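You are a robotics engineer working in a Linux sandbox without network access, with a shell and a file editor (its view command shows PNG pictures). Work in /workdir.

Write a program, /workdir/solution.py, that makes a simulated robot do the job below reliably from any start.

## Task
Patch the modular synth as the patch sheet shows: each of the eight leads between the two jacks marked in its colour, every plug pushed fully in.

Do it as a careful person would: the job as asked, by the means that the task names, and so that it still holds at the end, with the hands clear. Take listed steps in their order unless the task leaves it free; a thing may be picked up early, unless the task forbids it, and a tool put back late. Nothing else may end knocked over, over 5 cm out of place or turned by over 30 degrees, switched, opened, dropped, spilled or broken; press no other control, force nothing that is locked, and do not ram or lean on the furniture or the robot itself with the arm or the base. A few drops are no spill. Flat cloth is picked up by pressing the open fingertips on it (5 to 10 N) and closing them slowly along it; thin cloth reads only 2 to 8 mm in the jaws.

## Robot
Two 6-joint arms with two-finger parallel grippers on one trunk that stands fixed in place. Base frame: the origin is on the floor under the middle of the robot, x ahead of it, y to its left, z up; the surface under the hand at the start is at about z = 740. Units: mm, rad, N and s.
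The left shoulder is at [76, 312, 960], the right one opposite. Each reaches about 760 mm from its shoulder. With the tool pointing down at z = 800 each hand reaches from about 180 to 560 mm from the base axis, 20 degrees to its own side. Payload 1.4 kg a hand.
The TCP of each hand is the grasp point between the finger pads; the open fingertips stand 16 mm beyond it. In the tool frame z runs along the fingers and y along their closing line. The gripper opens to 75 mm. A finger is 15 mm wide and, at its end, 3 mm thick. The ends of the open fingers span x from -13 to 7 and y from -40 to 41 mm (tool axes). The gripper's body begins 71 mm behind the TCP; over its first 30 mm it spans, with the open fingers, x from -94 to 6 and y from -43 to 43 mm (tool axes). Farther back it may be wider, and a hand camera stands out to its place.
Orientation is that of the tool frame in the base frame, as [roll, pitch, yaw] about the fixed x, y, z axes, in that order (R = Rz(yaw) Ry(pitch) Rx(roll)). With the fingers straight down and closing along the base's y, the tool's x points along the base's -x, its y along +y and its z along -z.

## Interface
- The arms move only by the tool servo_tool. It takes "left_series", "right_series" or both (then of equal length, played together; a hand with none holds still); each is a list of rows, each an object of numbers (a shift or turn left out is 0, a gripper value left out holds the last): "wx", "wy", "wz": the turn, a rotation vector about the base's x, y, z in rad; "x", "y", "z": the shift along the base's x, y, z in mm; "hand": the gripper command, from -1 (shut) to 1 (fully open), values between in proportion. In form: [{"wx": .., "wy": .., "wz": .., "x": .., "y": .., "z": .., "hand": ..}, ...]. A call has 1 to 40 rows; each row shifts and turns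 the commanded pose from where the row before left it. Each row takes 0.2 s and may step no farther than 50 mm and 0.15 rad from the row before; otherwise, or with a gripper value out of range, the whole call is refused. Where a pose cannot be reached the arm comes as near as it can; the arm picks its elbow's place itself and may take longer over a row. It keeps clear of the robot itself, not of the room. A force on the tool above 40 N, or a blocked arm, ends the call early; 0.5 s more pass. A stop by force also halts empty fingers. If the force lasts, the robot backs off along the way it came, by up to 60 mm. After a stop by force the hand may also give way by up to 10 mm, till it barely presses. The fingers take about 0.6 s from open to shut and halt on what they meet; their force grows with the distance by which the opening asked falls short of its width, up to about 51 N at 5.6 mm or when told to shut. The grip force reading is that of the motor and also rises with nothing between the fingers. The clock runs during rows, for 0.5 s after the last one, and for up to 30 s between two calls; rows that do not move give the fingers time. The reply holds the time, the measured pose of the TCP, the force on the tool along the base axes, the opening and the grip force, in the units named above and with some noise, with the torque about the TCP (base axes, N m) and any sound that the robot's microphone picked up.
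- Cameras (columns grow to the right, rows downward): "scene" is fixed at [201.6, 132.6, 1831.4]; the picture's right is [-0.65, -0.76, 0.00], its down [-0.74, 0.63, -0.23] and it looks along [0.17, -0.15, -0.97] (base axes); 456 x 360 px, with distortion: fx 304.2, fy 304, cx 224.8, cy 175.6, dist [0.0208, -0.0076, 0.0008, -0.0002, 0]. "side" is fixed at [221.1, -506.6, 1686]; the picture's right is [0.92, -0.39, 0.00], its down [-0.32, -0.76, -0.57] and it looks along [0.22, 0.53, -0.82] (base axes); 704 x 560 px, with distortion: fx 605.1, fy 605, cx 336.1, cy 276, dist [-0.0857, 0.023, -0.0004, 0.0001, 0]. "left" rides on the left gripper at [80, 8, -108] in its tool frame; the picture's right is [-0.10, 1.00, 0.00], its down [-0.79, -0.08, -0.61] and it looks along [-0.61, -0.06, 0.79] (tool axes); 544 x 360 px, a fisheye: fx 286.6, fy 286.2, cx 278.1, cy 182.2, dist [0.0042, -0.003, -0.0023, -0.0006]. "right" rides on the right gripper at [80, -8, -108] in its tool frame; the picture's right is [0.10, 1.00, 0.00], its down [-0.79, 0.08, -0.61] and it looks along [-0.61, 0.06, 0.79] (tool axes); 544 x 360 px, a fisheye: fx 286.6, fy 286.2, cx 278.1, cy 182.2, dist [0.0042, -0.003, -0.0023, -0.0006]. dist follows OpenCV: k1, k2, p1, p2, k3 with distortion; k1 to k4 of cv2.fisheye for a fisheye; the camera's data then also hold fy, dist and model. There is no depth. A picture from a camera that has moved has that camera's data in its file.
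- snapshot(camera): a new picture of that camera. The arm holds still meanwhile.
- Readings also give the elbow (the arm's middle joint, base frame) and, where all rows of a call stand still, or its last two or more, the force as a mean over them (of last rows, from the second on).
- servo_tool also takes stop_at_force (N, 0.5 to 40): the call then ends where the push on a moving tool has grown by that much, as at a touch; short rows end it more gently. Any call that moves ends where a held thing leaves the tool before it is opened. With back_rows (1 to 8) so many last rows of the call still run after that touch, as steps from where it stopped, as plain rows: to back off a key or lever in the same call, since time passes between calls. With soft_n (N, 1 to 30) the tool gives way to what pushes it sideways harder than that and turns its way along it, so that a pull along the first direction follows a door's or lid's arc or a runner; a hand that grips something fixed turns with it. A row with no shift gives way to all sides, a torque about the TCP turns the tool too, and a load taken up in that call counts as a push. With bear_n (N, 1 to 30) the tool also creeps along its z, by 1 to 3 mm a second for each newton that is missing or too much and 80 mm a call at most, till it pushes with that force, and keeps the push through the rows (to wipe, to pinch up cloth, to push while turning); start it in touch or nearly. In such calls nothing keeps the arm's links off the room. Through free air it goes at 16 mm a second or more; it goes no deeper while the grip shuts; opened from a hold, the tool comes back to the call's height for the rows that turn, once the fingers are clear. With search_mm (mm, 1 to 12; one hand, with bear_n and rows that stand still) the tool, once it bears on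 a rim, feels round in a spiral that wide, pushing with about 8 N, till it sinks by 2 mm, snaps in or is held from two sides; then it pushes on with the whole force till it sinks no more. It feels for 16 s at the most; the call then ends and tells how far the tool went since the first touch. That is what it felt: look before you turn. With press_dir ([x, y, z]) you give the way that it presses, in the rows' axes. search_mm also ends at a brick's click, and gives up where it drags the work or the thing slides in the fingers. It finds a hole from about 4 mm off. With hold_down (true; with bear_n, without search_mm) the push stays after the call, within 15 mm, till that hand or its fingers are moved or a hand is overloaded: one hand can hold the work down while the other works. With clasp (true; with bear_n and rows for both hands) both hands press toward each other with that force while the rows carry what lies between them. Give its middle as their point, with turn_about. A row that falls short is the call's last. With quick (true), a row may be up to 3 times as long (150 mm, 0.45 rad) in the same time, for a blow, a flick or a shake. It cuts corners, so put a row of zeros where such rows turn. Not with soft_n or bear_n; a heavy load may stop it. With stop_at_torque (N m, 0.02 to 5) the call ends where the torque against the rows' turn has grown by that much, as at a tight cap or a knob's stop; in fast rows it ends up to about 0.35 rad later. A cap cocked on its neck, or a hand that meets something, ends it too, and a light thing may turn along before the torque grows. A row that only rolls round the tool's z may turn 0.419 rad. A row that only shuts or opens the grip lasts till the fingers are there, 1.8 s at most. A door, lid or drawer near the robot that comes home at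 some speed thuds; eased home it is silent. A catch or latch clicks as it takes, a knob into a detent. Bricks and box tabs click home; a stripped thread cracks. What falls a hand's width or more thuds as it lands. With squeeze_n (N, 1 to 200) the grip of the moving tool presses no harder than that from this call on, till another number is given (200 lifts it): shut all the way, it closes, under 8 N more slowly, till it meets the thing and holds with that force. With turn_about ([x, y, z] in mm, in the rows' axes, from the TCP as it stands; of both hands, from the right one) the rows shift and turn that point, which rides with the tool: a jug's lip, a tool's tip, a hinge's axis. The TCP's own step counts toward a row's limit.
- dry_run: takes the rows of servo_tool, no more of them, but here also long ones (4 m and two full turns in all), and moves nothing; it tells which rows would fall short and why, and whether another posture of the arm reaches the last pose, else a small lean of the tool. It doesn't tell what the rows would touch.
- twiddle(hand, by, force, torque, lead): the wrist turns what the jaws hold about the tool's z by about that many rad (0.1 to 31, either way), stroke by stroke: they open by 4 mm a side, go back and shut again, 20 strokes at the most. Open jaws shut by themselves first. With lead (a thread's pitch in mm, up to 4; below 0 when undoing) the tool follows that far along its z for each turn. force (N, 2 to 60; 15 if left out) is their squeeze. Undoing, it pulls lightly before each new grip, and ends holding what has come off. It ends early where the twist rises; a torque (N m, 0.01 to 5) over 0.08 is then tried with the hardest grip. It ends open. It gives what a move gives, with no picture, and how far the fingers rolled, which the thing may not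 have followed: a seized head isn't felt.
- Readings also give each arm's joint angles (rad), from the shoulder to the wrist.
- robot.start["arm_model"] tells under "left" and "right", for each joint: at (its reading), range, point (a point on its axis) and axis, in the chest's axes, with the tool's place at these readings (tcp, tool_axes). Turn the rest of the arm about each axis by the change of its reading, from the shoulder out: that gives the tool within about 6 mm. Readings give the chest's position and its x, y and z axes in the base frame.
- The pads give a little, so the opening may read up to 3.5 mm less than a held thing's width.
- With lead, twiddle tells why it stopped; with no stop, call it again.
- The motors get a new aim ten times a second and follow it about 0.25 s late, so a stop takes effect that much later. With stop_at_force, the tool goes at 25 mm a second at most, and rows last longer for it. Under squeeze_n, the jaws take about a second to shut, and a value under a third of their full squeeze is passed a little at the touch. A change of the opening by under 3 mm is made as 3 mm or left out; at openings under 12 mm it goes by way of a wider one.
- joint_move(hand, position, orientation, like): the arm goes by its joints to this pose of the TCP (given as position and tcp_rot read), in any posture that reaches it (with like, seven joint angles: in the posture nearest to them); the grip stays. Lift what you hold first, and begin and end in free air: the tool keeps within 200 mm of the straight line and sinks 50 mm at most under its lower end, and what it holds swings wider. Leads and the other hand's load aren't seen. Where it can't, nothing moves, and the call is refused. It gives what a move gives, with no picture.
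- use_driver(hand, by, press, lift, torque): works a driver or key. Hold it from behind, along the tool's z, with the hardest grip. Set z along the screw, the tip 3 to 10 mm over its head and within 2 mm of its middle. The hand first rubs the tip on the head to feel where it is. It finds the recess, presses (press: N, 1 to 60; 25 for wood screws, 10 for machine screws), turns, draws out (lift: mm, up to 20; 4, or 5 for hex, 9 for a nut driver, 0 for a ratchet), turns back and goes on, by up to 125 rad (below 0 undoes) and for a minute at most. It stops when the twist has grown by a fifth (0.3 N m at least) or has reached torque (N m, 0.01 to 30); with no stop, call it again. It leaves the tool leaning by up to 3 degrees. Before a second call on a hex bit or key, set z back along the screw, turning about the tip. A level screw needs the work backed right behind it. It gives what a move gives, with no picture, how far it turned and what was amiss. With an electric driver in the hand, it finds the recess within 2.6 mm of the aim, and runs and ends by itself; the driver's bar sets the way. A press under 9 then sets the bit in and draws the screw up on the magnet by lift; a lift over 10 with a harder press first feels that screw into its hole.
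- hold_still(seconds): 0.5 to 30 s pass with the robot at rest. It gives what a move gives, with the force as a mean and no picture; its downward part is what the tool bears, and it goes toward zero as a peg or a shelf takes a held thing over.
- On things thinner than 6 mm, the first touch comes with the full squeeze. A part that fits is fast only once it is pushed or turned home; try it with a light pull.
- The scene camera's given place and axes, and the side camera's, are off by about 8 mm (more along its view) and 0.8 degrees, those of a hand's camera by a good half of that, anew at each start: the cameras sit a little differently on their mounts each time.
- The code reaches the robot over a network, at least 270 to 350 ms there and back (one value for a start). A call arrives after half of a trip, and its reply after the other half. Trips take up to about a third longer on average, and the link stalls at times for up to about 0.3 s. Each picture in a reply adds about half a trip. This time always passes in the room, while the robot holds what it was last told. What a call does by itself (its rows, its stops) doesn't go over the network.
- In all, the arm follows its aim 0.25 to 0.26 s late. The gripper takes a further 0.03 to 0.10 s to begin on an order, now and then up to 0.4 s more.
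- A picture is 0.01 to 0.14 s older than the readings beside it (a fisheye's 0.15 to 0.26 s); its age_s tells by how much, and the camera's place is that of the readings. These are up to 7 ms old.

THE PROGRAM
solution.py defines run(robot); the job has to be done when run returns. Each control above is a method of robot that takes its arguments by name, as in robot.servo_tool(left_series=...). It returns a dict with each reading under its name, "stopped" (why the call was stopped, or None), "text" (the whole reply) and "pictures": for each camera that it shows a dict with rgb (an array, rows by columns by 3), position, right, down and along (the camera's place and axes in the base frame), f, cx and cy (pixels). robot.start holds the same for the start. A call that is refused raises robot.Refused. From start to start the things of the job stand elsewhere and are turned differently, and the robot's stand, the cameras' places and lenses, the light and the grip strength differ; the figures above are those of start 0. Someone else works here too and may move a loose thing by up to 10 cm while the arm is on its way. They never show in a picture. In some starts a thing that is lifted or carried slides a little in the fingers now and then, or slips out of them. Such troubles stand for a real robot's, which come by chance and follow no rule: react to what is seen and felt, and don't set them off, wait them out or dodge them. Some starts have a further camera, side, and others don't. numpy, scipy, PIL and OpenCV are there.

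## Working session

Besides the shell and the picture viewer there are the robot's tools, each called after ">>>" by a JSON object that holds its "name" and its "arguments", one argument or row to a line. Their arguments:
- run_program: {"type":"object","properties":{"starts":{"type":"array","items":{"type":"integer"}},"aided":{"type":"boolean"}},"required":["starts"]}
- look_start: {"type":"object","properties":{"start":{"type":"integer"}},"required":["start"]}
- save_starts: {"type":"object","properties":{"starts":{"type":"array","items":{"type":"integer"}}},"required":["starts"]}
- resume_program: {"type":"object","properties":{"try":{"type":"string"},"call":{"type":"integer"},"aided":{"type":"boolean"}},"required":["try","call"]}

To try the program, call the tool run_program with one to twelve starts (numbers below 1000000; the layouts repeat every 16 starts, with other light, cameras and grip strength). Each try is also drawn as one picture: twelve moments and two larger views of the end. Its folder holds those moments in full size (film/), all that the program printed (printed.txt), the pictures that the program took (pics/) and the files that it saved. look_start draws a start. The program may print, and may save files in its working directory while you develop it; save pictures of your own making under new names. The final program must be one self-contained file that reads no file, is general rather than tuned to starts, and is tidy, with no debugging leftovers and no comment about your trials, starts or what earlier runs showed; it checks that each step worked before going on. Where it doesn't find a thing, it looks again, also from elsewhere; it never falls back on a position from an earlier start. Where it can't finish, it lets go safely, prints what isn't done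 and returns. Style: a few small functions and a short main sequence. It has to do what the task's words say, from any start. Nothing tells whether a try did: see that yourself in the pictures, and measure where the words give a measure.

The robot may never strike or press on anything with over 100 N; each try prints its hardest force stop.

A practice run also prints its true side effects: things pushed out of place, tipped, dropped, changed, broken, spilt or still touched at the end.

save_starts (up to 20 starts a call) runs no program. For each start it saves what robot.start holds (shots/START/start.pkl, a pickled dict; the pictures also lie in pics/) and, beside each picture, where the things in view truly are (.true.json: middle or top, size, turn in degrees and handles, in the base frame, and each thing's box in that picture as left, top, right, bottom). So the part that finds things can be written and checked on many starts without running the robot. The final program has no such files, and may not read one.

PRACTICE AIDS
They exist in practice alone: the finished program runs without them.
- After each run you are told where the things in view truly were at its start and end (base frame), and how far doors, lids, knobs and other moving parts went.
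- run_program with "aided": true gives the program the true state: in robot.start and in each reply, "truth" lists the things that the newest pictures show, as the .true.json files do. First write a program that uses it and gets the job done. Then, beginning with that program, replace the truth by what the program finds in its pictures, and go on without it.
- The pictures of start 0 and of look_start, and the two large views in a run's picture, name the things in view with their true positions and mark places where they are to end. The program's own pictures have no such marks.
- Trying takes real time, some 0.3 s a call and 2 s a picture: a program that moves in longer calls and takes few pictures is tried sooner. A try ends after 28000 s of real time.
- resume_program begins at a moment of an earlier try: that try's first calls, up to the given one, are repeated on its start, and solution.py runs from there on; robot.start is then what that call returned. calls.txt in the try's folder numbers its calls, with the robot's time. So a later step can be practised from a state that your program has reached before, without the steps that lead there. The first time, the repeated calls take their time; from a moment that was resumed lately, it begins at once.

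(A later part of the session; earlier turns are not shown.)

View /workdir/v/b.png

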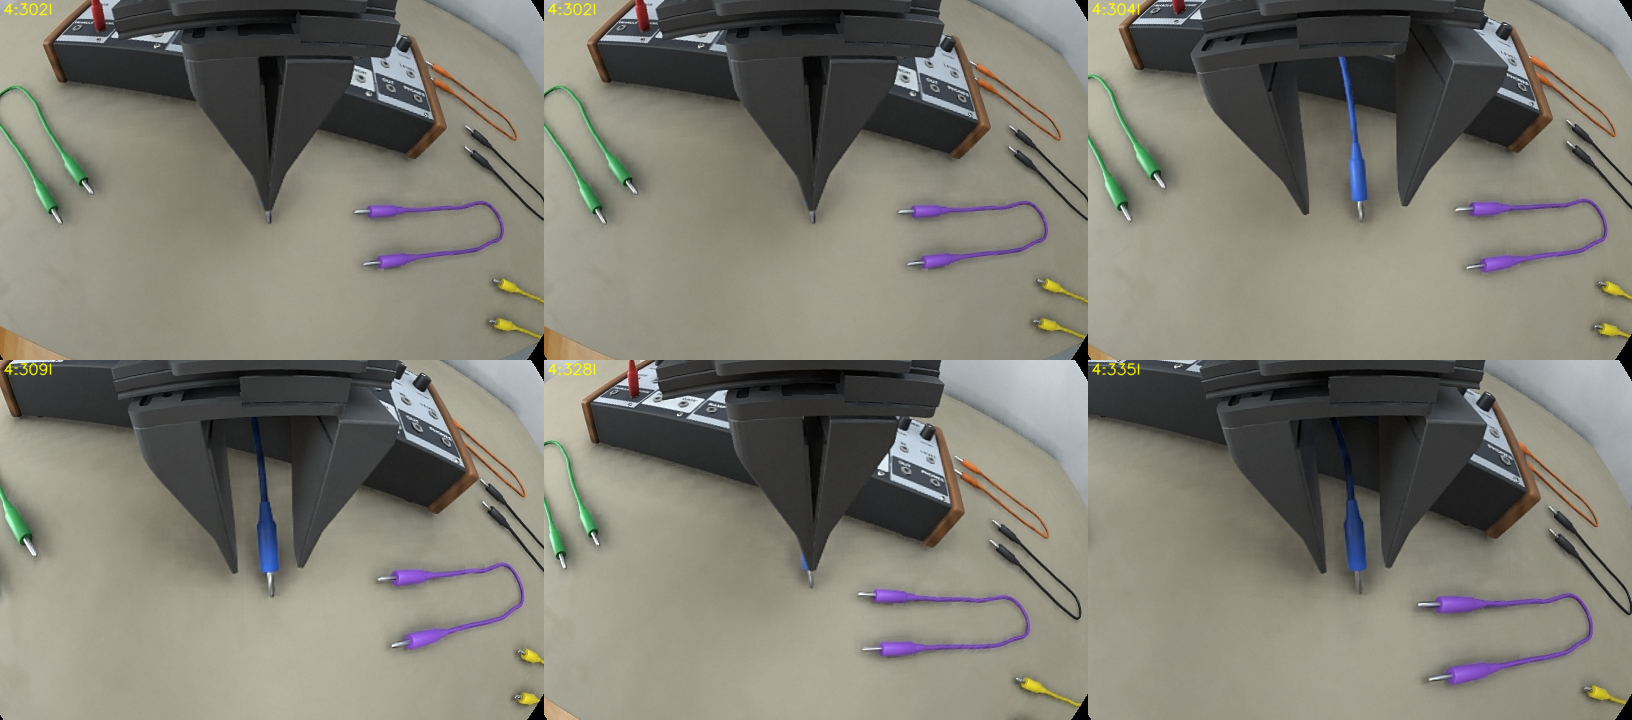

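```bash
cd /workdir && wc -l src/*.py && cat src/a_geom.py src/b_view.py src/c_panel.py
```

```text
  119 src/a_geom.py
  101 src/b_view.py
  164 src/c_panel.py
  156 src/d_plugs.py
  271 src/e_arm.py
  162 src/f_survey.py
  201 src/g_take.py
  201 src/h_plug_in.py
   89 src/y_main.py
 1464 total
from collections import namedtuple

import cv2
import numpy as np
from scipy.spatial.transform import Rotation

SIDE = {'left': 1.0, 'right': -1.0}
OTHER = {'left': 'right', 'right': 'left'}
UP = np.array([0.0, 0.0, 1.0])
TABLE = 740.0
PANEL = 792.5
RNG = np.random.default_rng(0)


# ---------------------------------------------------------------- geometry

def norm(v):
    return np.linalg.norm(v, axis=-1)


def unit(v):
    v = np.asarray(v, float)
    return v / np.maximum(norm(v), 1e-12)[..., None]


def turn(w):
    return Rotation.from_rotvec(w).as_matrix()


def rotvec(R):
    return Rotation.from_matrix(R).as_rotvec()


def about(axis, angle):
    angle = np.asarray(angle, float)
    R = np.zeros(angle.shape + (3, 3))
    i, j = (axis + 1) % 3, (axis + 2) % 3
    R[..., axis, axis] = 1
    R[..., i, i] = R[..., j, j] = np.cos(angle)
    R[..., j, i] = np.sin(angle)
    R[..., i, j] = -np.sin(angle)
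    return R


def heading(angle):
    return np.stack([np.cos(angle), np.sin(angle), 0 * np.asarray(angle)], -1)


def grid(*axes):
    return [a.ravel() for a in np.meshgrid(*axes, indexing='ij')]


def maximise(score, spread, rounds=7, count=300):
    """Cross-entropy search around zero; score takes one candidate in each row."""
    spread = np.asarray(spread, float)
    mean, cov = np.zeros(len(spread)), np.diag(spread ** 2)
    best = mean
    for i in range(rounds):
        x = np.vstack([best, RNG.multivariate_normal(mean, cov, count * (3 if i == 0 else 1))])
        value = score(x)
        top = np.argsort(-value)[:count // 10]
        best, mean = x[top[0]], x[top].mean(0)
        cov = 1.2 * np.cov(x[top].T) + np.diag(spread ** 2) * 1e-4
    return best, value[top[0]]


# ---------------------------------------------------------------- arm model

DOWN = np.diag([-1.0, 1.0, -1.0])
WRIST_TO_TCP = np.array([44.0, 0.0, 166.3])
Q_LOW = np.array([-2.583, -1.535, 0.035, -1.535, 0.035, -2.059])
Q_HIGH = np.array([3.019, 2.059, 3.054, 1.535, 3.106, 2.059])


def leaning(azimuth, lean, roll=0.0):
    """Tool axes for fingers that lean toward an azimuth, the camera underneath."""
    return about(2, azimuth) @ about(0, roll) @ about(1, -np.asarray(lean)) @ DOWN


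def forward(hand, q):
    """TCP, tool axes and the places of shoulder, elbow and both wrist joints."""
    s = SIDE[hand]
    R1 = about(2, -s * q[..., 0])
    R2 = R1 @ about(1, q[..., 1])
    R3 = R2 @ about(1, q[..., 2] - np.pi / 2)
    R4 = R3 @ about(1, q[..., 3] - np.pi / 2)
    R = R4 @ about(0, s * (q[..., 4] - np.pi / 2)) @ about(2, s * q[..., 5]) @ DOWN
    shoulder = np.array([60, 300 * s, 960.1]) + R1 @ [20, 0, 0]
    elbow = shoulder + R2 @ [0, 0, 264]
    pitch = elbow + R3 @ [245, 0, 60]
    wrist = pitch + R4 @ [0, 0, -74]
    return wrist + R @ WRIST_TO_TCP, R, np.stack([shoulder, elbow, pitch, wrist], -2)


def inverse(hand, p, R):
    """Joint angles for a tool pose, and the room left to the nearest limit (rad)."""
    s = SIDE[hand]
    w = p - R @ WRIST_TO_TCP - [60, 300 * s, 960.1]
    azimuth = np.arctan2(w[..., 1], w[..., 0])
    M = about(2, -azimuth) @ R @ DOWN
    pitch = np.arctan2(M[..., 0, 2], M[..., 2, 2])
    yaw = -np.arcsin(np.clip(M[..., 1, 2], -1, 1))
    roll = np.arctan2(M[..., 1, 0], M[..., 1, 1])
    r = np.hypot(w[..., 0], w[..., 1]) - 20 + 74 * np.sin(pitch)
    z = w[..., 2] + 74 * np.cos(pitch)
    span, forearm = np.hypot(r, z), np.hypot(245, 60)
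    upper = np.arctan2(r, z) - np.arccos(np.clip((span ** 2 + 264 ** 2 - forearm ** 2) / (528 * span), -1, 1))
    lower = np.arctan2(60, 245) - np.arctan2(z - 264 * np.cos(upper), r - 264 * np.sin(upper))
    q = np.stack([-s * azimuth, upper, lower - upper + np.pi / 2, pitch - lower + np.pi / 2,
                  s * yaw + np.pi / 2, s * roll], -1)
    return q, np.minimum(np.minimum(q - Q_LOW, Q_HIGH - q).min(-1), (264 + forearm - span) / 100)


def jacobian(hand, q, point):
    """Motion (mm, rad) of a point that rides on the tool, for each joint."""
    p, R, _ = forward(hand, q)
    ps, Rs, _ = forward(hand, q + 1e-5 * np.eye(6))
    return np.c_[ps + Rs @ (R.T @ (point - p)) - point, rotvec(Rs @ R.T)].T / 1e-5


# ---------------------------------------------------------------- pictures

def sample(image, uv):
    """Bilinear values at pixel positions of any shape; zero outside the image."""
    flat = np.asarray(uv, np.float32).reshape(-1, 2)
    padded = np.zeros((-(-len(flat) // 512) * 512, 2), np.float32)
    padded[:len(flat)] = flat
    values = cv2.remap(image, padded.reshape(-1, 512, 2), None, cv2.INTER_LINEAR)
    return values.reshape((-1,) + image.shape[2:])[:len(flat)].reshape(uv.shape[:-1] + image.shape[2:])


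class View:
    """A fisheye picture with the camera's place t and axes R."""

    def __init__(self, picture, t, R):
        self.picture, self.rgb = picture, picture['rgb'].astype(np.float32)
        self.focal = np.array([picture['f'], picture['fy']])
        self.centre = np.array([picture['cx'], picture['cy']])
        self.dist = np.r_[picture['dist'][::-1], 1.0]
        self.grey = np.log(self.rgb.mean(2) + 20)
        self.clear = np.ones(self.grey.shape, np.float32)
        self.t, self.R, self.met = t, R, 0

    def pixel(self, X):
        r = np.hypot(X[..., 0], X[..., 1]) + 1e-9
        angle = np.arctan2(r, X[..., 2])
        return self.centre + self.focal * X[..., :2] * (angle * np.polyval(self.dist, angle ** 2) / r)[..., None]

    def project(self, X):
        return self.pixel((X - self.t) @ self.R)

    def ray(self, uv):
        xy = (np.asarray(uv, float) - self.centre) / self.focal
        r = norm(xy) + 1e-9
        angle = r
        for _ in range(6):
            angle = r / np.polyval(self.dist, angle ** 2)
        return np.concatenate([xy * (np.sin(angle) / r)[..., None], np.cos(angle)[..., None]], -1) @ self.R.T

    def at_height(self, uv, z):
        ray = self.ray(uv)
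        return self.t + ray * ((z - self.t[2]) / ray[..., 2])[..., None]


def fit_regions(view, X, tone, pivot, shift, lean):
    """Camera pose in which the points X best show their light (1) or dark (-1) tone."""
    image = np.dstack([cv2.GaussianBlur(view.grey, (0, 0), 1.2), view.clear])
    spread = np.array([lean] * 3 + [shift] * 3)

    def poses(x):
        D = turn(x[..., :3])
        return pivot + D @ (view.t - pivot) + x[..., 3:], D @ view.R

    def score(x):
        t, R = poses(x)
        values = sample(image, view.pixel((X - t[:, None]) @ R))
        return correlation(values[..., 0], tone, values[..., 1] > 0.99) - 0.004 * ((x / spread) ** 2).sum(1)

    best, value = maximise(score, spread)
    view.t, view.R = poses(best)
    return value


def correlation(values, tone, seen):
    count = np.maximum(seen.sum(-1, keepdims=True), 1)
    a = (values - (values * seen).sum(-1, keepdims=True) / count) * seen
    b = (tone - (tone * seen).sum(-1, keepdims=True) / count) * seen
    return (a * b).sum(-1) / np.sqrt((a * a).sum(-1) * (b * b).sum(-1) + 1e-6) * np.minimum(count[..., 0] / 90, 1)


def fit_edges(view, X, along, lighter, shift=20.0, lean=0.1, reaches=(6, 4, 3, 2, 2)):
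    """Refines the camera pose on known edges; gives the numbers of edge points met and in sight."""
    smooth = cv2.GaussianBlur(view.rgb.mean(2), (0, 0), 0.7)
    slope = np.dstack([cv2.Sobel(smooth, -1, 1, 0), cv2.Sobel(smooth, -1, 0, 1)]) / 8
    t0, R0 = view.t, view.R
    prior = np.diag([1 / lean ** 2] * 3 + [1 / shift ** 2] * 3)
    for reach in reaches:
        uv = view.project(X)
        normal = unit((view.project(X + along) - uv)[:, ::-1] * [1, -1])
        normal *= np.sign(((view.project(X + lighter) - uv) * normal).sum(1))[:, None]
        steps = np.arange(-reach - 1, reach + 1.1, 0.5)
        rise = (sample(slope, uv[:, None] + steps[:, None] * normal[:, None]) * normal[:, None]).sum(2)
        peak = rise[:, 1:-1].argmax(1) + 1
        a, b, c = (rise[np.arange(len(X)), peak + k] for k in (-1, 0, 1))
        goal = uv + normal * (steps[peak] + 0.25 * (a - c) / np.minimum(a - 2 * b + c, -1e-6))[:, None]
        seen = sample(view.clear, uv) > 0.99
        found = seen & (b > 0.04 * (sample(smooth, goal) + 20)) & (b >= a) & (b >= c)
        for _ in range(4):
            Y = (X - view.t) @ view.R
            uv = view.pixel(Y)
            miss = ((goal - uv) * normal).sum(1)
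            D = np.stack([((view.pixel(Y + 0.01 * e) - uv) * normal).sum(1) * 100 for e in np.eye(3)], 1)
            J = np.c_[np.cross(D, Y), -D @ view.R.T]
            weight = 4 * found / (1 + (4 * miss / reach) ** 2) ** 2
            view.information = J.T @ (J * weight[:, None]) + prior
            step = np.linalg.solve(view.information,
                                   J.T @ (weight * miss) + prior @ np.r_[rotvec(view.R.T @ R0), t0 - view.t])
            view.t, view.R = view.t + step[3:], view.R @ turn(step[:3])
    return (found & (np.abs(miss) < 0.8)).sum(), seen.sum()


# ---------------------------------------------------------------- the hand in its own camera

def nominal_mount(hand):
    s = SIDE[hand]
    R = np.array([[-0.0976 * s, -0.787, -0.6092], [0.9952, -0.0772 * s, -0.0597 * s], [0, -0.612, 0.7908]])
    return np.array([80, 8 * s, -108.0]), Rotation.from_matrix(R).as_matrix()


def fit_mount(hand, pictures):
    """The camera's true place on the gripper, from the outline of the open fingers."""
    z = np.arange(14, -31, -2.0)
    outer = np.interp(-z, [-14, -10, -5, 0, 10, 20, 30], [40.1, 40.8, 41.7, 42.4, 44.4, 48.2, 52.45])
    back = np.interp(-z, [-14, -10, 0, 30], [-7, -11, -18.9, -36.9])
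    edges = []
    for s in (1, -1):
        for line, lighter in ((np.c_[7 + 0 * z, s * outer, z], s), (np.c_[back, s * 37.5 + 0 * z, z], -s)):
            edges += [(*p, *a, 0, lighter, 0) for p, a in zip(line, unit(np.gradient(line, axis=0)))]
        edges += [(x, s * 37.5, 16, 1, 0, 0, 0, -s, 0.5) for x in (-3, 0, 3)]
        edges += [(7, s * 38.6, 16, 0, 1, 0, 0, 0, 1)] * 4
    X, along, lighter = np.split(np.array(edges), 3, axis=1)
    view = View(dict(pictures[0], rgb=np.max([p['rgb'] for p in pictures], axis=0)), *nominal_mount(hand))
    fit_regions(view, np.r_[X + 2 * lighter, X + 5 * lighter, X - 1.2 * lighter],
                np.repeat([1, 1, -1], len(X)), view.t, 7, 0.01)
    met, seen = fit_edges(view, X, along, lighter, 10, 0.01, (4, 3, 2, 2))
    return (view.t, view.R) if met > 0.6 * seen else None


def gripper_mask(view, opening):
    """Marks the pixels that the fingers and the gripper's body hide; the view is in tool axes."""
    clear = np.zeros(view.grey.shape, np.float32)
    clear[3:300, 3:-3] = 1
    for s in (1, -1):
        outline = [(7, 16, 3), (-5, 16, 2), (7, 0, 6), (7, -20, 12), (-31, -20, 8), (7, -40, 23), (7, -62, 30),
                   (-60, -50, 20)]
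        corners = np.array([(x, s * (opening / 2 + y), z) for x, z, thick in outline for y in (0, thick)])
        cv2.fillConvexPoly(clear, cv2.convexHull(view.project(corners).astype(np.int32)), 0)
    cv2.fillConvexPoly(clear, cv2.convexHull(view.project(np.array(
        [(x, y, z) for x in (8, -60) for y in (-55, 55) for z in (-58, -80)])).astype(np.int32)), 0)
    return cv2.erode(clear, np.ones((3, 3)))


# ---------------------------------------------------------------- the synth's panel

MODULE = 55.0
ROWS = (-44.6, -10.5)
DARK_MODULES = (1, 4)
NUT = 2.0


def module_tone(y):
    return np.where(np.isin((3 * MODULE - y) // MODULE, DARK_MODULES), -1.0, 1.0)


def panel_regions():
    """Points of the panel and of its black front wall, with their tone."""
    x, y = grid([-59, -51, -38, -33, -23, -18, -3, 6, 15, 51, 59], (np.arange(48) - 23.5) * MODULE / 8)
    tone = module_tone(y) * np.where((x > -54) & (x < -28), -1, 1)
    wall_y, wall_z = grid(np.arange(-154, 155, 14.0), [-4, -14, -30])
    return (np.r_[np.c_[x, y, 0 * x], np.c_[0 * wall_y - 65, wall_y, wall_z]], np.r_[tone, -np.ones(len(wall_y))])


def panel_edges():
    """Points on the panel's edges, each with the edge's direction and its lighter side."""
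    edges = []
    for y in np.add.outer((np.arange(6) - 2.5) * MODULE, np.arange(-21, 22, 6)).ravel():
        tone = module_tone(y)
        edges += [(-27.5, y, 0, 0, 1, 0, tone, 0, 0), (-54.7, y, 0, 0, 1, 0, -tone, 0, 0)]
        if tone > 0:
            edges.append((-63.05, y, 0, 0, 1, 0, 1, 0, 0))
    for y in MODULE * np.array([-3, -2, -1, 1, 2, 3]):
        lighter = np.sign(module_tone(y + 1) - module_tone(y - 1)) if abs(y) < 150 else -np.sign(y)
        edges += [(x, y, 0, 1, 0, 0, 0, lighter, 0) for x in np.r_[-61, -58, -23:61:5]]
    return np.split(np.array(edges, float), 3, axis=1)


def search_panel(view, xs, height, slope, scale):
    """Rough place and axes of the panel, or of its drawing, wherever it is in the picture."""
    X, tone = panel_regions()
    X, tone = scale * X[X[:, 2] == 0][::5], tone[X[:, 2] == 0][::5]
    image = np.dstack([cv2.GaussianBlur(view.grey, (0, 0), 2), view.clear])
    places = np.stack(grid(xs, np.arange(-330, 331, 9.0), [height]), 1)
    found = []
    for yaw in np.radians(np.arange(-30, 31, 4)):
        axes = about(2, yaw) @ about(1, -slope)
        values = sample(image, view.project(places[:, None] + X @ axes.T))
        likeness = correlation(values[..., 0], tone, values[..., 1] > 0.99)
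        found.append((likeness.max(), places[likeness.argmax()], axes))
    return max(found, key=lambda f: f[0])[1:]


def register(view, frame, shift, lean, scale=1.0):
    """Moves the view's camera to where the panel in that frame says it is; tells whether that worked."""
    place, axes = frame
    t0, R0 = view.t, view.R
    X, tone = panel_regions()
    used = (X[:, 2] == 0) | (scale == 1)
    points, along, lighter = panel_edges()
    if shift > 2:
        fit_regions(view, place + scale * X[used] @ axes.T, tone[used], view.t + 130 * view.R[:, 2], shift, lean)
    view.met, seen = fit_edges(view, place + scale * points @ axes.T, along @ axes.T, lighter @ axes.T, shift, lean)
    if view.met < max(70, 0.35 * seen):
        view.t, view.R, view.met = t0, R0, 0
    return view.met > 0


def locate_panel(view, xs, height, slope=0.0, scale=1.0):
    """The frame of the panel, or of its drawing, as this view's camera sees it; None if it doesn't."""
    place, axes = search_panel(view, xs, height, slope, scale)
    t0, R0 = view.t, view.R
    register(view, (place, axes), 12, 0.05, scale)
    back, t = R0 @ view.R.T, view.t
    view.t, view.R = t0, R0
    return (t0 + back @ (place - t), back @ axes) if view.met > 120 else None


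def jack_place(jack):
    row, column = jack
    return np.array([ROWS[row], (5.5 - column) * MODULE / 2, NUT])


# ---------------------------------------------------------------- colours and the patch sheet

CHROMA = {'red': (1.0, 0.55), 'orange': (0.52, 0.82), 'yellow': (0.05, 1.1), 'green': (-0.74, 0.14),
          'blue': (-0.42, -0.72), 'purple': (0.34, -0.52), 'pink': (0.46, -0.04)}
COLOURS = (*CHROMA, 'black')
SHEET_SLOPE, SHEET_SCALE = np.radians(60), 1.195


def chroma(rgb):
    r, g, b = np.moveaxis(np.log(rgb + 12), -1, 0)
    return np.stack([r - g, (r + g) / 2 - b], -1)


def likeness_to(colour, tint):
    """0 for no trace of the colour, 1 for its full strength."""
    aim = np.array(CHROMA[colour])
    along = tint @ unit(aim)
    across = np.abs(tint @ unit([aim[1], -aim[0]]))
    return along / norm(aim) * np.clip(2 - across / (0.07 + 0.16 * np.abs(along)), 0, 1)


def read_sheet(view, frame):
    """The two jacks of each colour, as (row, column); None unless every mark is plain to see."""
    place, axes = frame
    jacks = [(row, column) for row in (0, 1) for column in range(12)]
    ring = heading(np.arange(12) * np.pi / 6)
    dots = SHEET_SCALE * np.array([jack_place(j) * [1, 1, 0] for j in jacks])[:, None]
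    inner, middle, outer = (view.project(place + (dots + r * ring) @ axes.T) for r in (2.0, 3.8, 7.6))
    if sample(view.clear, outer).min() < 0.5:
        return None
    rim = np.median(sample(view.rgb, outer), 1)
    white = np.median(chroma(rim[np.argsort(-rim.sum(1))[:12]]), 0)
    tint = chroma(sample(view.rgb, inner).mean(1)) - white
    marks = {colour: likeness_to(colour, tint) for colour in CHROMA}
    marks['black'] = (np.median(sample(view.grey, outer), 1) - sample(view.grey, middle).mean(1)) * (norm(tint) < 0.3)
    patch = {}
    for colour, strength in marks.items():
        order = np.argsort(-strength)
        if strength[order[1]] < max(0.25, 1.4 * strength[order[2]]):
            return None
        patch[colour] = sorted(jacks[i] for i in order[:2])
    return patch if len({j for pair in patch.values() for j in pair}) == 2 * len(COLOURS) else None
```

```bash
cd /workdir && cat src/d_plugs.py src/e_arm.py
```

```text
# ---------------------------------------------------------------- plugs in pictures

PIN = 14.0
MIDDLE = 24.0
UNKNOWN = 0.3
SYNTH_SHARES = {'black': [(-182, 182)], 'orange': [(-180, -166), (166, 180)]}
Plug = namedtuple('Plug', 'middle axis score')


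def covered(view, X):
    """Marks the pixels of a solid that these points fill."""
    mask = np.zeros_like(view.clear)
    uv = view.project(X).astype(int)
    uv = uv[(uv >= 0).all(1) & (uv < mask.shape[::-1]).all(1)]
    mask[uv[:, 1], uv[:, 0]] = 1
    return cv2.morphologyEx(mask, cv2.MORPH_CLOSE, np.ones((13, 13)))


def colour_map(bench, view, colour):
    """How much each pixel looks like a loose part of that lead; zero where the background could not tell."""
    rgb = cv2.GaussianBlur(view.rgb, (0, 0), 0.6)
    if colour == 'black':
        light = rgb.mean(2)
        around = cv2.morphologyEx(light, cv2.MORPH_CLOSE, np.ones((27, 27)))
        like = np.clip((0.85 - light / (around + 1)) / 0.45, 0, 1) * (norm(chroma(rgb) - view.white) < 0.25)
    else:
        like = np.clip(1.4 * likeness_to(colour, chroma(rgb) - view.white) - 0.25, 0, 1)
    broad = cv2.dilate(cv2.erode(np.float32(like > 0.3), np.ones((27, 27))), np.ones((61, 61)))
    known = view.clear * (1 - broad)
    alike = [((-67, a, -51), (67, b, 3)) for a, b in SYNTH_SHARES.get(colour, [])]
    alike += [(jack_place(j) - [6, 6, 0], jack_place(j) + [6, 6, 30]) for j in bench.patch[colour] if j in bench.plugged]
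    for low, high in alike:
        known *= 1 - covered(view, bench.place(np.stack(grid(*np.linspace(low, high, 60).T), 1)))
    return ((like - UNKNOWN) * known).astype(np.float32)


def plug_pattern():
    """Points around a plug's outline: length from the tip, offset to the side, weight, shift with the view."""
    parts = [([16, 20, 24, 28, 32], [-3.6, 3.6], 0.8, 0), ([15.2], [-3, 0, 3], 0.3, 1), ([39, 44, 50], [0], 0.3, 0),
             ([16, 20, 24, 28, 32], [-6.5, 6.5], -0.6, 0), ([12.6], [-3.2, 3.2], -0.3, 1),
             ([4, 9], [0], -0.2, 1), ([40, 45], [-5.2, 5.2], -0.3, -1)]
    return np.array([(s, t, w / len(ss) / len(ts), k) for ss, ts, w, k in parts for s in ss for t in ts]).T / [
        [1], [1], [1.4], [1]]


PATTERN = plug_pattern()


def plug_score(sights, middle, axis):
    """How well plugs with these middles and axes (toward the tip) fit the (view, colour map) pairs; at most 1."""
    length, aside, weight, shift = PATTERN
    total = 0
    for view, image in sights:
        ray = unit(middle - view.t)
        across = np.cross(axis, ray)
        bulge = 4 * np.abs((axis * ray).sum(-1)) / np.maximum(norm(across), 0.3)
        ahead = MIDDLE - length + shift * bulge[..., None]
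        X = middle[..., None, :] + ahead[..., None] * axis[..., None, :] + aside[:, None] * unit(across)[..., None, :]
        total = total + sample(image, view.project(X)) @ weight
    return total / len(sights)


def refine_plug(sights, middle, axis, shift=2.0, lean=0.15):
    """The best fit near a guess. One view leaves the plug's distance and its lean toward the camera as they are."""
    ray = unit(middle - sights[0][0].t)
    along = np.outer(ray, ray)
    free, swing = (np.eye(3), np.eye(3)) if len(sights) > 1 else (np.eye(3) - along, along)

    def plugs(x):
        return middle + x[..., :3] @ free, turn(x[..., 3:] @ swing) @ axis

    def score(x):
        middles, axes = plugs(x)
        sunk = TABLE + 1 - middles[:, 2] - np.minimum(MIDDLE * axes[:, 2], -10 * axes[:, 2] - 3)
        return plug_score(sights, middles, axes) - 0.02 * np.maximum(sunk, 0) * (len(sights) > 1)

    best, value = maximise(score, [shift] * 3 + [lean] * 3, 8, 150)
    return Plug(*plugs(best), value)


def laid_flat(plug, view):
    """The plug that lies flat on the table and looks the same in this view."""
    ends = view.at_height(view.project(plug.middle + np.outer([0, 10], plug.axis)), TABLE + 4.5)
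    return Plug(ends[0], unit(ends[1] - ends[0]), plug.score)


def find_plugs(sights, allowed):
    """The plugs that these sights show, the best first. With one sight they are taken to lie on the table."""
    view, image = sights[0]
    heights, slopes = ([4.5], [0]) if len(sights) == 1 else (np.arange(3, 78, 4), [0, 22, 45, 68, 88])
    rows, columns = np.nonzero(cv2.blur(image, (3, 3)) > 0.2)
    middles = np.concatenate([view.at_height(np.c_[columns, rows], TABLE + z) for z in heights])
    middles = middles[allowed(middles)]
    if len(middles) == 0:
        return []
    thick = sum(sample(cv2.GaussianBlur(m, (0, 0), 2.5) - cv2.GaussianBlur(m, (0, 0), 9), v.project(middles))
                for v, m in sights)
    middles = middles[np.argsort(-thick)[:8000]]
    middles = middles[np.sort(np.unique(middles // 2.5, axis=0, return_index=True)[1])[:800]]
    axes = np.concatenate([np.cos(s) * heading(np.linspace(0, 2 * np.pi, int(1 + 24 * np.cos(s)), False))
                           - np.sin(s) * UP for s in np.radians(slopes)])
    scores = np.stack([plug_score(sights, middles, axis + 0 * middles) for axis in axes], 1)
    fits, plugs = [], []
    for _ in range(6):
        i, j = np.unravel_index(scores.argmax(), scores.shape)
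        fits.append(refine_plug(sights, middles[i], axes[j]))
        scores[norm(middles - fits[-1].middle) < 8] = scores[i] = -1
    for fit in sorted(fits, key=lambda plug: -plug.score):
        pixels = [view.project(plug.middle + np.outer(np.arange(-22, 15, 4), plug.axis)) for plug in plugs]
        apart = 7 * view.focal[0] / norm(fit.middle - view.t)
        if fit.score > 0.5 and all(norm(line - view.project(fit.middle)).min() > apart for line in pixels):
            flat = len(sights) == 1 or (fit.middle[2] < TABLE + 8 and abs(fit.axis[2]) < 0.17)
            plugs.append(laid_flat(fit, view) if flat else fit)
    return plugs[:2]


def held_tip(views, mount, tip, axis):
    """The tip of a held plug in tool axes, from the dark outline that all these views share; and its contrast."""
    camera = View(views[0].picture, *mount)
    image = np.log(np.max([view.rgb.min(2) for view in views], axis=0) + 20)
    outline = [(13.3, y, -1, 0) for y in (-3.6, -3, -2.4, 2.4, 3, 3.6)] + [(0, 0, -1, 0)] * 2
    outline += [(s, k * 1.7, 0, k) for s in (3, 6, 9, 12) for k in (-1, 1)] + [(14.3, k * 4.4, 0, k) for k in (-1, 1)]
    X, outward = np.moveaxis(np.reshape(outline, (-1, 2, 2)) @ [-axis, [0, 1, 0]], 1, 0)
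    along, aside = grid(np.arange(-9, 9, 0.1), np.arange(-1.5, 1.5, 0.1))
    tips = tip * [1, 0, 1] + np.outer(along, axis) + np.outer(aside, [0, 1, 0])
    contrast = sum(k * sample(image, camera.project(tips[:, None] + X + k * d * outward))
                   for k in (1, -1) for d in (0.3, 0.7)).mean(1) / 2
    return tips[contrast.argmax()], contrast.max()


def held_plug(views, poses, tip, axis, ray, doubt):
    """The tip and axis of a held plug in tool axes, and how clearly these views from the side show its pin.

    The tip lies on the ray, and the axis is off by about doubt. Each view but the first has a tool pose, and is
    compared with those before it."""
    depth, swing = grid(np.arange(-10, 10, 0.25), np.radians(np.arange(-27, 28, 1.5)))
    tips, axes = tip + np.outer(depth, ray), about(1, swing) @ axis
    length, aside = grid([1, 3, 5, 7, 9, 11], [-2.7, -1, 1, 2.7])
    images = [view.rgb / view.rgb.mean() for view in views]
    total = -0.01 * (swing / doubt) ** 2
    for i, (view, (p, R)) in enumerate(zip(views[1:], poses), 1):
        window = np.ix_(*[np.clip(np.arange(-60, 60) + int(c), 0, size - 1)
                          for c, size in zip(view.project(p + R @ tip)[::-1], view.grey.shape)])
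        change = np.min([np.abs(images[i] - np.median(images[i][window] / (earlier[window] + 1e-3)) * earlier).mean(2)
                         for earlier in images[:i]], axis=0)
        change = np.minimum(change / 0.25, 1) - 0.4
        for finger in np.swapaxes(hand_points(9)[:64].reshape(-1, 2, 4, 3), 0, 1):
            hull = cv2.convexHull(view.project(carried(p, R, finger.reshape(-1, 3))).round().astype(np.int32))
            cv2.polylines(cv2.fillConvexPoly(change, hull, 0), [hull], True, 0, 2)
        ends, ways = p + tips @ R.T, axes @ R.T
        across = unit(np.cross(ways, ends - view.t))
        X = ends[:, None] - length[:, None] * ways[:, None] + aside[:, None] * across[:, None]
        total = total + sample(change, view.project(X)) @ np.sign(2 - np.abs(aside)) / 12 / len(poses)
    best = total.argmax()
    return tips[best], axes[best], total[best]

# ---------------------------------------------------------------- moving an arm

STIFFNESS = np.array([280, 280, 350, 11.5, 11.5, 11.5]) * 1000.0


class Setback(Exception):
    """A step didn't work and has to be tried anew."""


def as_rows(steps):
    return [dict(zip(('x', 'y', 'z', 'wx', 'wy', 'wz'), map(float, step))) for step in steps]


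def hand_points(opening):
    """Points on the fingers (eight at each height, from the ends up), the gripper's body and the camera."""
    z = np.array([16, 10, 4, -3, -11, -20, -30, -40, -52, -64.0])
    back = np.interp(-z, [-16, 0, 30, 64], [-4.5, -19, -37, -64])
    thick = np.interp(-z, [-16, 0, 20, 40, 64], [3, 6, 12, 21, 28])
    fingers = [(x, s * (opening / 2 + y), zi) for zi, b, t in zip(z, back, thick)
               for s in (1, -1) for x, y in ((7, 0), (7, t), (b, 0), (b, 0.7 * t))]
    body = np.stack(grid(np.linspace(6, -97, 6), [-47, -16, 16, 47], [-69, -93, -117, -141]), 1)
    body = body[(np.abs(body - [-45, 0, -120]) > 45).any(1)]
    camera = np.stack(grid([62, 98], [-26, 26], [-92, -128]), 1)
    return np.r_[fingers, body, camera]


def carried(p, R, X):
    """Where points given in tool axes are, for each tool pose."""
    return p[..., None, :] + X @ np.swapaxes(R, -1, -2)


class Arm:
    """An arm and its camera. Its poses are the readings, corrected by what the camera last saw of the panel."""

    def __init__(self, robot, hand):
        self.robot, self.hand, self.reading = robot, hand, robot.start
        self.offset, self.mount, self.white = np.zeros(6), nominal_mount(hand), np.zeros(2)
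        self.parked = inverse(hand, np.array([260, 460 * SIDE[hand], 977]), DOWN)[0]
        self.command, self.force, self.snapped = None, np.zeros(3), False
        self.tip = self.axis = self.doubt = None

    def read(self, name):
        return np.array(self.reading[f'{self.hand}_{name}'])

    def joints(self):
        R = Rotation.from_euler('xyz', self.read('tcp_rot')).as_matrix()
        return inverse(self.hand, self.read('position'), R)[0] + self.offset

    def pose(self):
        return forward(self.hand, self.joints())[:2]

    def radial(self, point):
        return np.arctan2(point[..., 1] - 300 * SIDE[self.hand], point[..., 0] - 60)

    def slant(self):
        return np.arctan2(self.axis[0], self.axis[2])

    def tip_place(self):
        p, R = self.pose()
        return p + R @ self.tip

    def holds_plug(self):
        return 7 < self.read('opening') < 10

    def outline(self, q):
        """Balls that fill the hand and the forearm: middles and radii."""
        p, R, links = forward(self.hand, q)
        hand = carried(p, R, hand_points(10)[::5])
        forearm = np.linspace(links[..., 1, :], links[..., 2, :], 4, axis=-2)
        return np.concatenate([hand, forearm, links[..., 3:, :]], -2), np.repeat([12, 50], [hand.shape[-2], 5])

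    def steps(self, path):
        p, R, _ = forward(self.hand, path)
        return np.c_[np.diff(p, axis=0), rotvec(R[1:] @ R[:-1].transpose(0, 2, 1))]

    def send(self, rows):
        try:
            self.reading = self.robot.servo_tool(**{self.hand + '_series': rows})
        except self.robot.Refused:
            raise Setback('a move was refused')
        self.snapped |= 'snap' in str(self.reading.get('heard'))
        if self.reading['stopped']:
            self.command = None
            raise Setback('a move was stopped')

    def follow(self, goals, step=35.0, opening=None, still=0):
        """Moves through these joint angles."""
        path = [self.joints()]
        for goal in goals:
            steps = self.steps(np.linspace(path[-1], goal, 21) - self.offset)
            count = np.ceil(20 * max(norm(steps[:, :3]).max() / step, norm(steps[:, 3:]).max() / 0.13, 0.01))
            path += list(np.linspace(path[-1], goal, int(count) + 1)[1:])
        self.command, self.force = None, np.zeros(3)
        rows = as_rows(self.steps(np.array(path + [path[-1]] * still) - self.offset))
        if opening is not None:
            rows[0]['hand'] = opening / 37.5 - 1
        for i in range(0, len(rows), 40):
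            self.send(rows[i:i + 40])

    def solve(self, p, R):
        q, margin = inverse(self.hand, p, R)
        if margin < 0:
            raise Setback('a pose is out of reach')
        return q

    def move(self, p, R, **options):
        self.follow([self.solve(p, R)], **options)

    def shift(self, by, **options):
        """Moves by this much, or by as large a part of it as is within reach."""
        p, R = self.pose()
        q, margin = inverse(self.hand, p + np.outer([1, 0.75, 0.5, 0.25, 0], by), R)
        self.follow([q[np.argmax(margin > 0)]], **options)

    def grip(self, opening):
        self.send([{'hand': opening / 37.5 - 1}])

    def nudge(self, shift, push=(0, 0, 0), spin=0.0):
        """Shifts the command, and leads the soft joints so that the held tip pushes that much more."""
        J = jacobian(self.hand, self.joints(), self.tip_place())
        if self.command is None:
            self.command = self.joints() - self.offset
        goal = self.command + np.linalg.solve(J, np.r_[shift, 0, 0, spin]) + J[:3].T @ push / STIFFNESS
        steps = self.steps(np.linspace(self.command, goal, 3))
        self.command, self.force = goal, self.force + push
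        self.send(as_rows(steps) + [{'x': 0}])

    def relax(self):
        """Takes back what the nudges have led the joints by."""
        for rows in (5, 2, 1):
            if self.command is not None:
                last, self.command = self.command, self.joints() - self.offset
                self.send(as_rows(self.steps(np.linspace(last, self.command, rows + 1))))
        self.command, self.force = None, np.zeros(3)

    def eye(self, picture, opening):
        """A view in tool axes."""
        view = View(picture, *self.mount)
        view.clear, view.white = gripper_mask(view, opening), self.white
        return view

    def picture(self):
        """A new view, placed by the arm's pose."""
        view = self.eye(self.robot.snapshot(camera=self.hand)['pictures'][self.hand], float(self.read('opening')))
        p, R = self.pose()
        view.t, view.R, view.joints = p + R @ view.t, R @ view.R, self.joints() - self.offset
        return view

    def tool_of(self, view):
        R = view.R @ self.mount[1].T
        return view.t - R @ self.mount[0], R

    def trust(self, view):
        self.offset = inverse(self.hand, *self.tool_of(view))[0] - view.joints


# ---------------------------------------------------------------- the bench and the room it leaves

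TRUNK_FRONT = 110.0


def box_distance(X, low, high):
    beyond = np.maximum(np.subtract(low, X), X - high)
    return norm(np.maximum(beyond, 0)) + np.minimum(beyond.max(-1), 0)


class Bench:
    """What is known of the synth, the sheet and the leads."""

    def __init__(self, robot):
        self.arms = {hand: Arm(robot, hand) for hand in SIDE}
        self.synth = self.sheet = self.table = None
        self.patch, self.seen = {}, {}
        self.plugged, self.seated = set(), set()

    def place(self, X):
        return self.synth[0] + np.asarray(X) @ self.synth[1].T

    def local(self, X):
        return (X - self.synth[0]) @ self.synth[1]

    def jack(self, jack):
        return self.place(jack_place(jack))

    def open_jacks(self, colour):
        return [jack for jack in self.patch[colour] if jack not in self.plugged]

    def before_synth(self, y, distance):
        """The point on the table that lies so far before the synth's front wall, at that y of the synth's."""
        return self.place([-65 - distance, y, TABLE - PANEL])

    def room(self, X):
        """Distance to the synth with its knobs and plugs, and to the sheet."""
        Y = self.local(X)
        room = np.minimum(box_distance(Y, [-66, -176, -99], [66, 176, 1]),
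                          box_distance(Y, [26, -160, 0], [43, 160, 17]))
        near = room < 90
        for jack in self.plugged:
            foot = jack_place(jack)
            room[near] = np.minimum(room[near], box_distance(Y[near], foot, foot + 28 * UP) - 5)
        if self.sheet:
            Y = (X - self.sheet[0]) @ self.sheet[1]
            room = np.minimum(room, box_distance(Y, [-195, -220, -200], [125, 220, 0]))
        return room

    def clearance(self, arm, p, R, opening, touch=0.0):
        """For tool poses: joint angles, room to the joints' limits, and the hand's distance from everything.

        The fingers' ends may touch the table, and come nearer to the synth than the rest by touch."""
        q, margin = inverse(arm.hand, p, R)
        X = carried(p, R, hand_points(opening))
        links = forward(arm.hand, q)[2][..., 1:, :]
        gaps = [self.room(X) + touch * (np.arange(X.shape[-2]) < 48), X[..., 48:, 2] - TABLE,
                X[..., 0] - TRUNK_FRONT, np.minimum(self.room(links), links[..., 2] - TABLE) - 45]
        return q, margin, np.concatenate(gaps, -1).min(-1)

    def look(self, arm, shift=7.0):
        """A view from the arm; where it shows enough of the panel, that corrects the arm's pose."""
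        view = arm.picture()
        if shift and register(view, self.synth, shift, 0.02):
            arm.trust(view)
        return view


def raised(arm, q, height):
    """Joint angles that bring the hand's lowest point up to a height, drawing back where the reach ends."""
    p, R, _ = forward(arm.hand, q)
    rise = max(0, height - carried(p, R, hand_points(20))[:, 2].min())
    back, part = grid(np.arange(0, 150, 10), [1, 0.75, 0.5, 0.25, 0])
    qs, margin = inverse(arm.hand, p + np.outer(part * rise, UP) - np.outer(back, heading(arm.radial(p))), R)
    return qs[np.argmin(back + 2 * rise * (1 - part) + 1e4 * (margin < 0.03))] if margin.max() >= 0.03 else q


def park(arm):
    if norm(arm.joints() - arm.parked) > 0.25:
        arm.follow([raised(arm, arm.joints(), 930), arm.parked])


def travel(bench, arm, goal, **options):
    """Goes up, across and down to the goal, the other arm out of the way."""
    park(bench.arms[OTHER[arm.hand]])
    arm.follow([raised(arm, arm.joints(), 910), raised(arm, goal, 910), goal], **options)


def around(point, x, y, z=0):
    return point + np.stack(grid([-x, 0, x], [-y, 0, y], np.unique([-z, z])), 1)


def viewpoint(bench, arm, targets, offset, beside=None):
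    """Joint angles that put the camera at about that offset from the targets, with them and the panel in sight."""
    eye, middle = arm.eye(arm.robot.start['pictures'][arm.hand], 0), targets.mean(0)
    free = np.minimum(cv2.distanceTransform(eye.clear.astype(np.uint8), cv2.DIST_L2, 3) / 30, 1)
    marks = bench.place(np.stack(grid([-55, -28, 20], np.arange(-150, 151, 30), [0]), 1))

    def poses(x):
        R = leaning(arm.radial(middle) + x[..., 3], 0.45 + x[..., 4])
        return middle + offset + norm(offset) * x[..., :3] - R @ arm.mount[0], R

    def score(x):
        p, R = poses(x)
        q, margin, gap = bench.clearance(arm, p, R, 10)
        if beside is not None:
            balls, radii = arm.outline(q)
            gap = np.minimum(gap, (norm(balls[:, :, None] - beside[0]) - radii[:, None] - beside[1]).min((1, 2)))
        seen, panel = (sample(free, eye.project((X - p[:, None]) @ R)) for X in (targets, marks))
        return (6 * seen.mean(1) + 2 * np.minimum((panel > 0.2).mean(1), 0.7) - 8 * norm(x[:, :3]) ** 2
                - 0.2 * x[:, 3] ** 2 - 30 * np.maximum(0.12 - margin, 0)
                - 0.2 * np.maximum(40 - gap, 0) - 0.05 * np.maximum(830 - p[:, 2], 0))

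    return arm.solve(*poses(maximise(score, [0.15, 0.15, 0.15, 0.5, 0.4], 8, 200)[0]))
```

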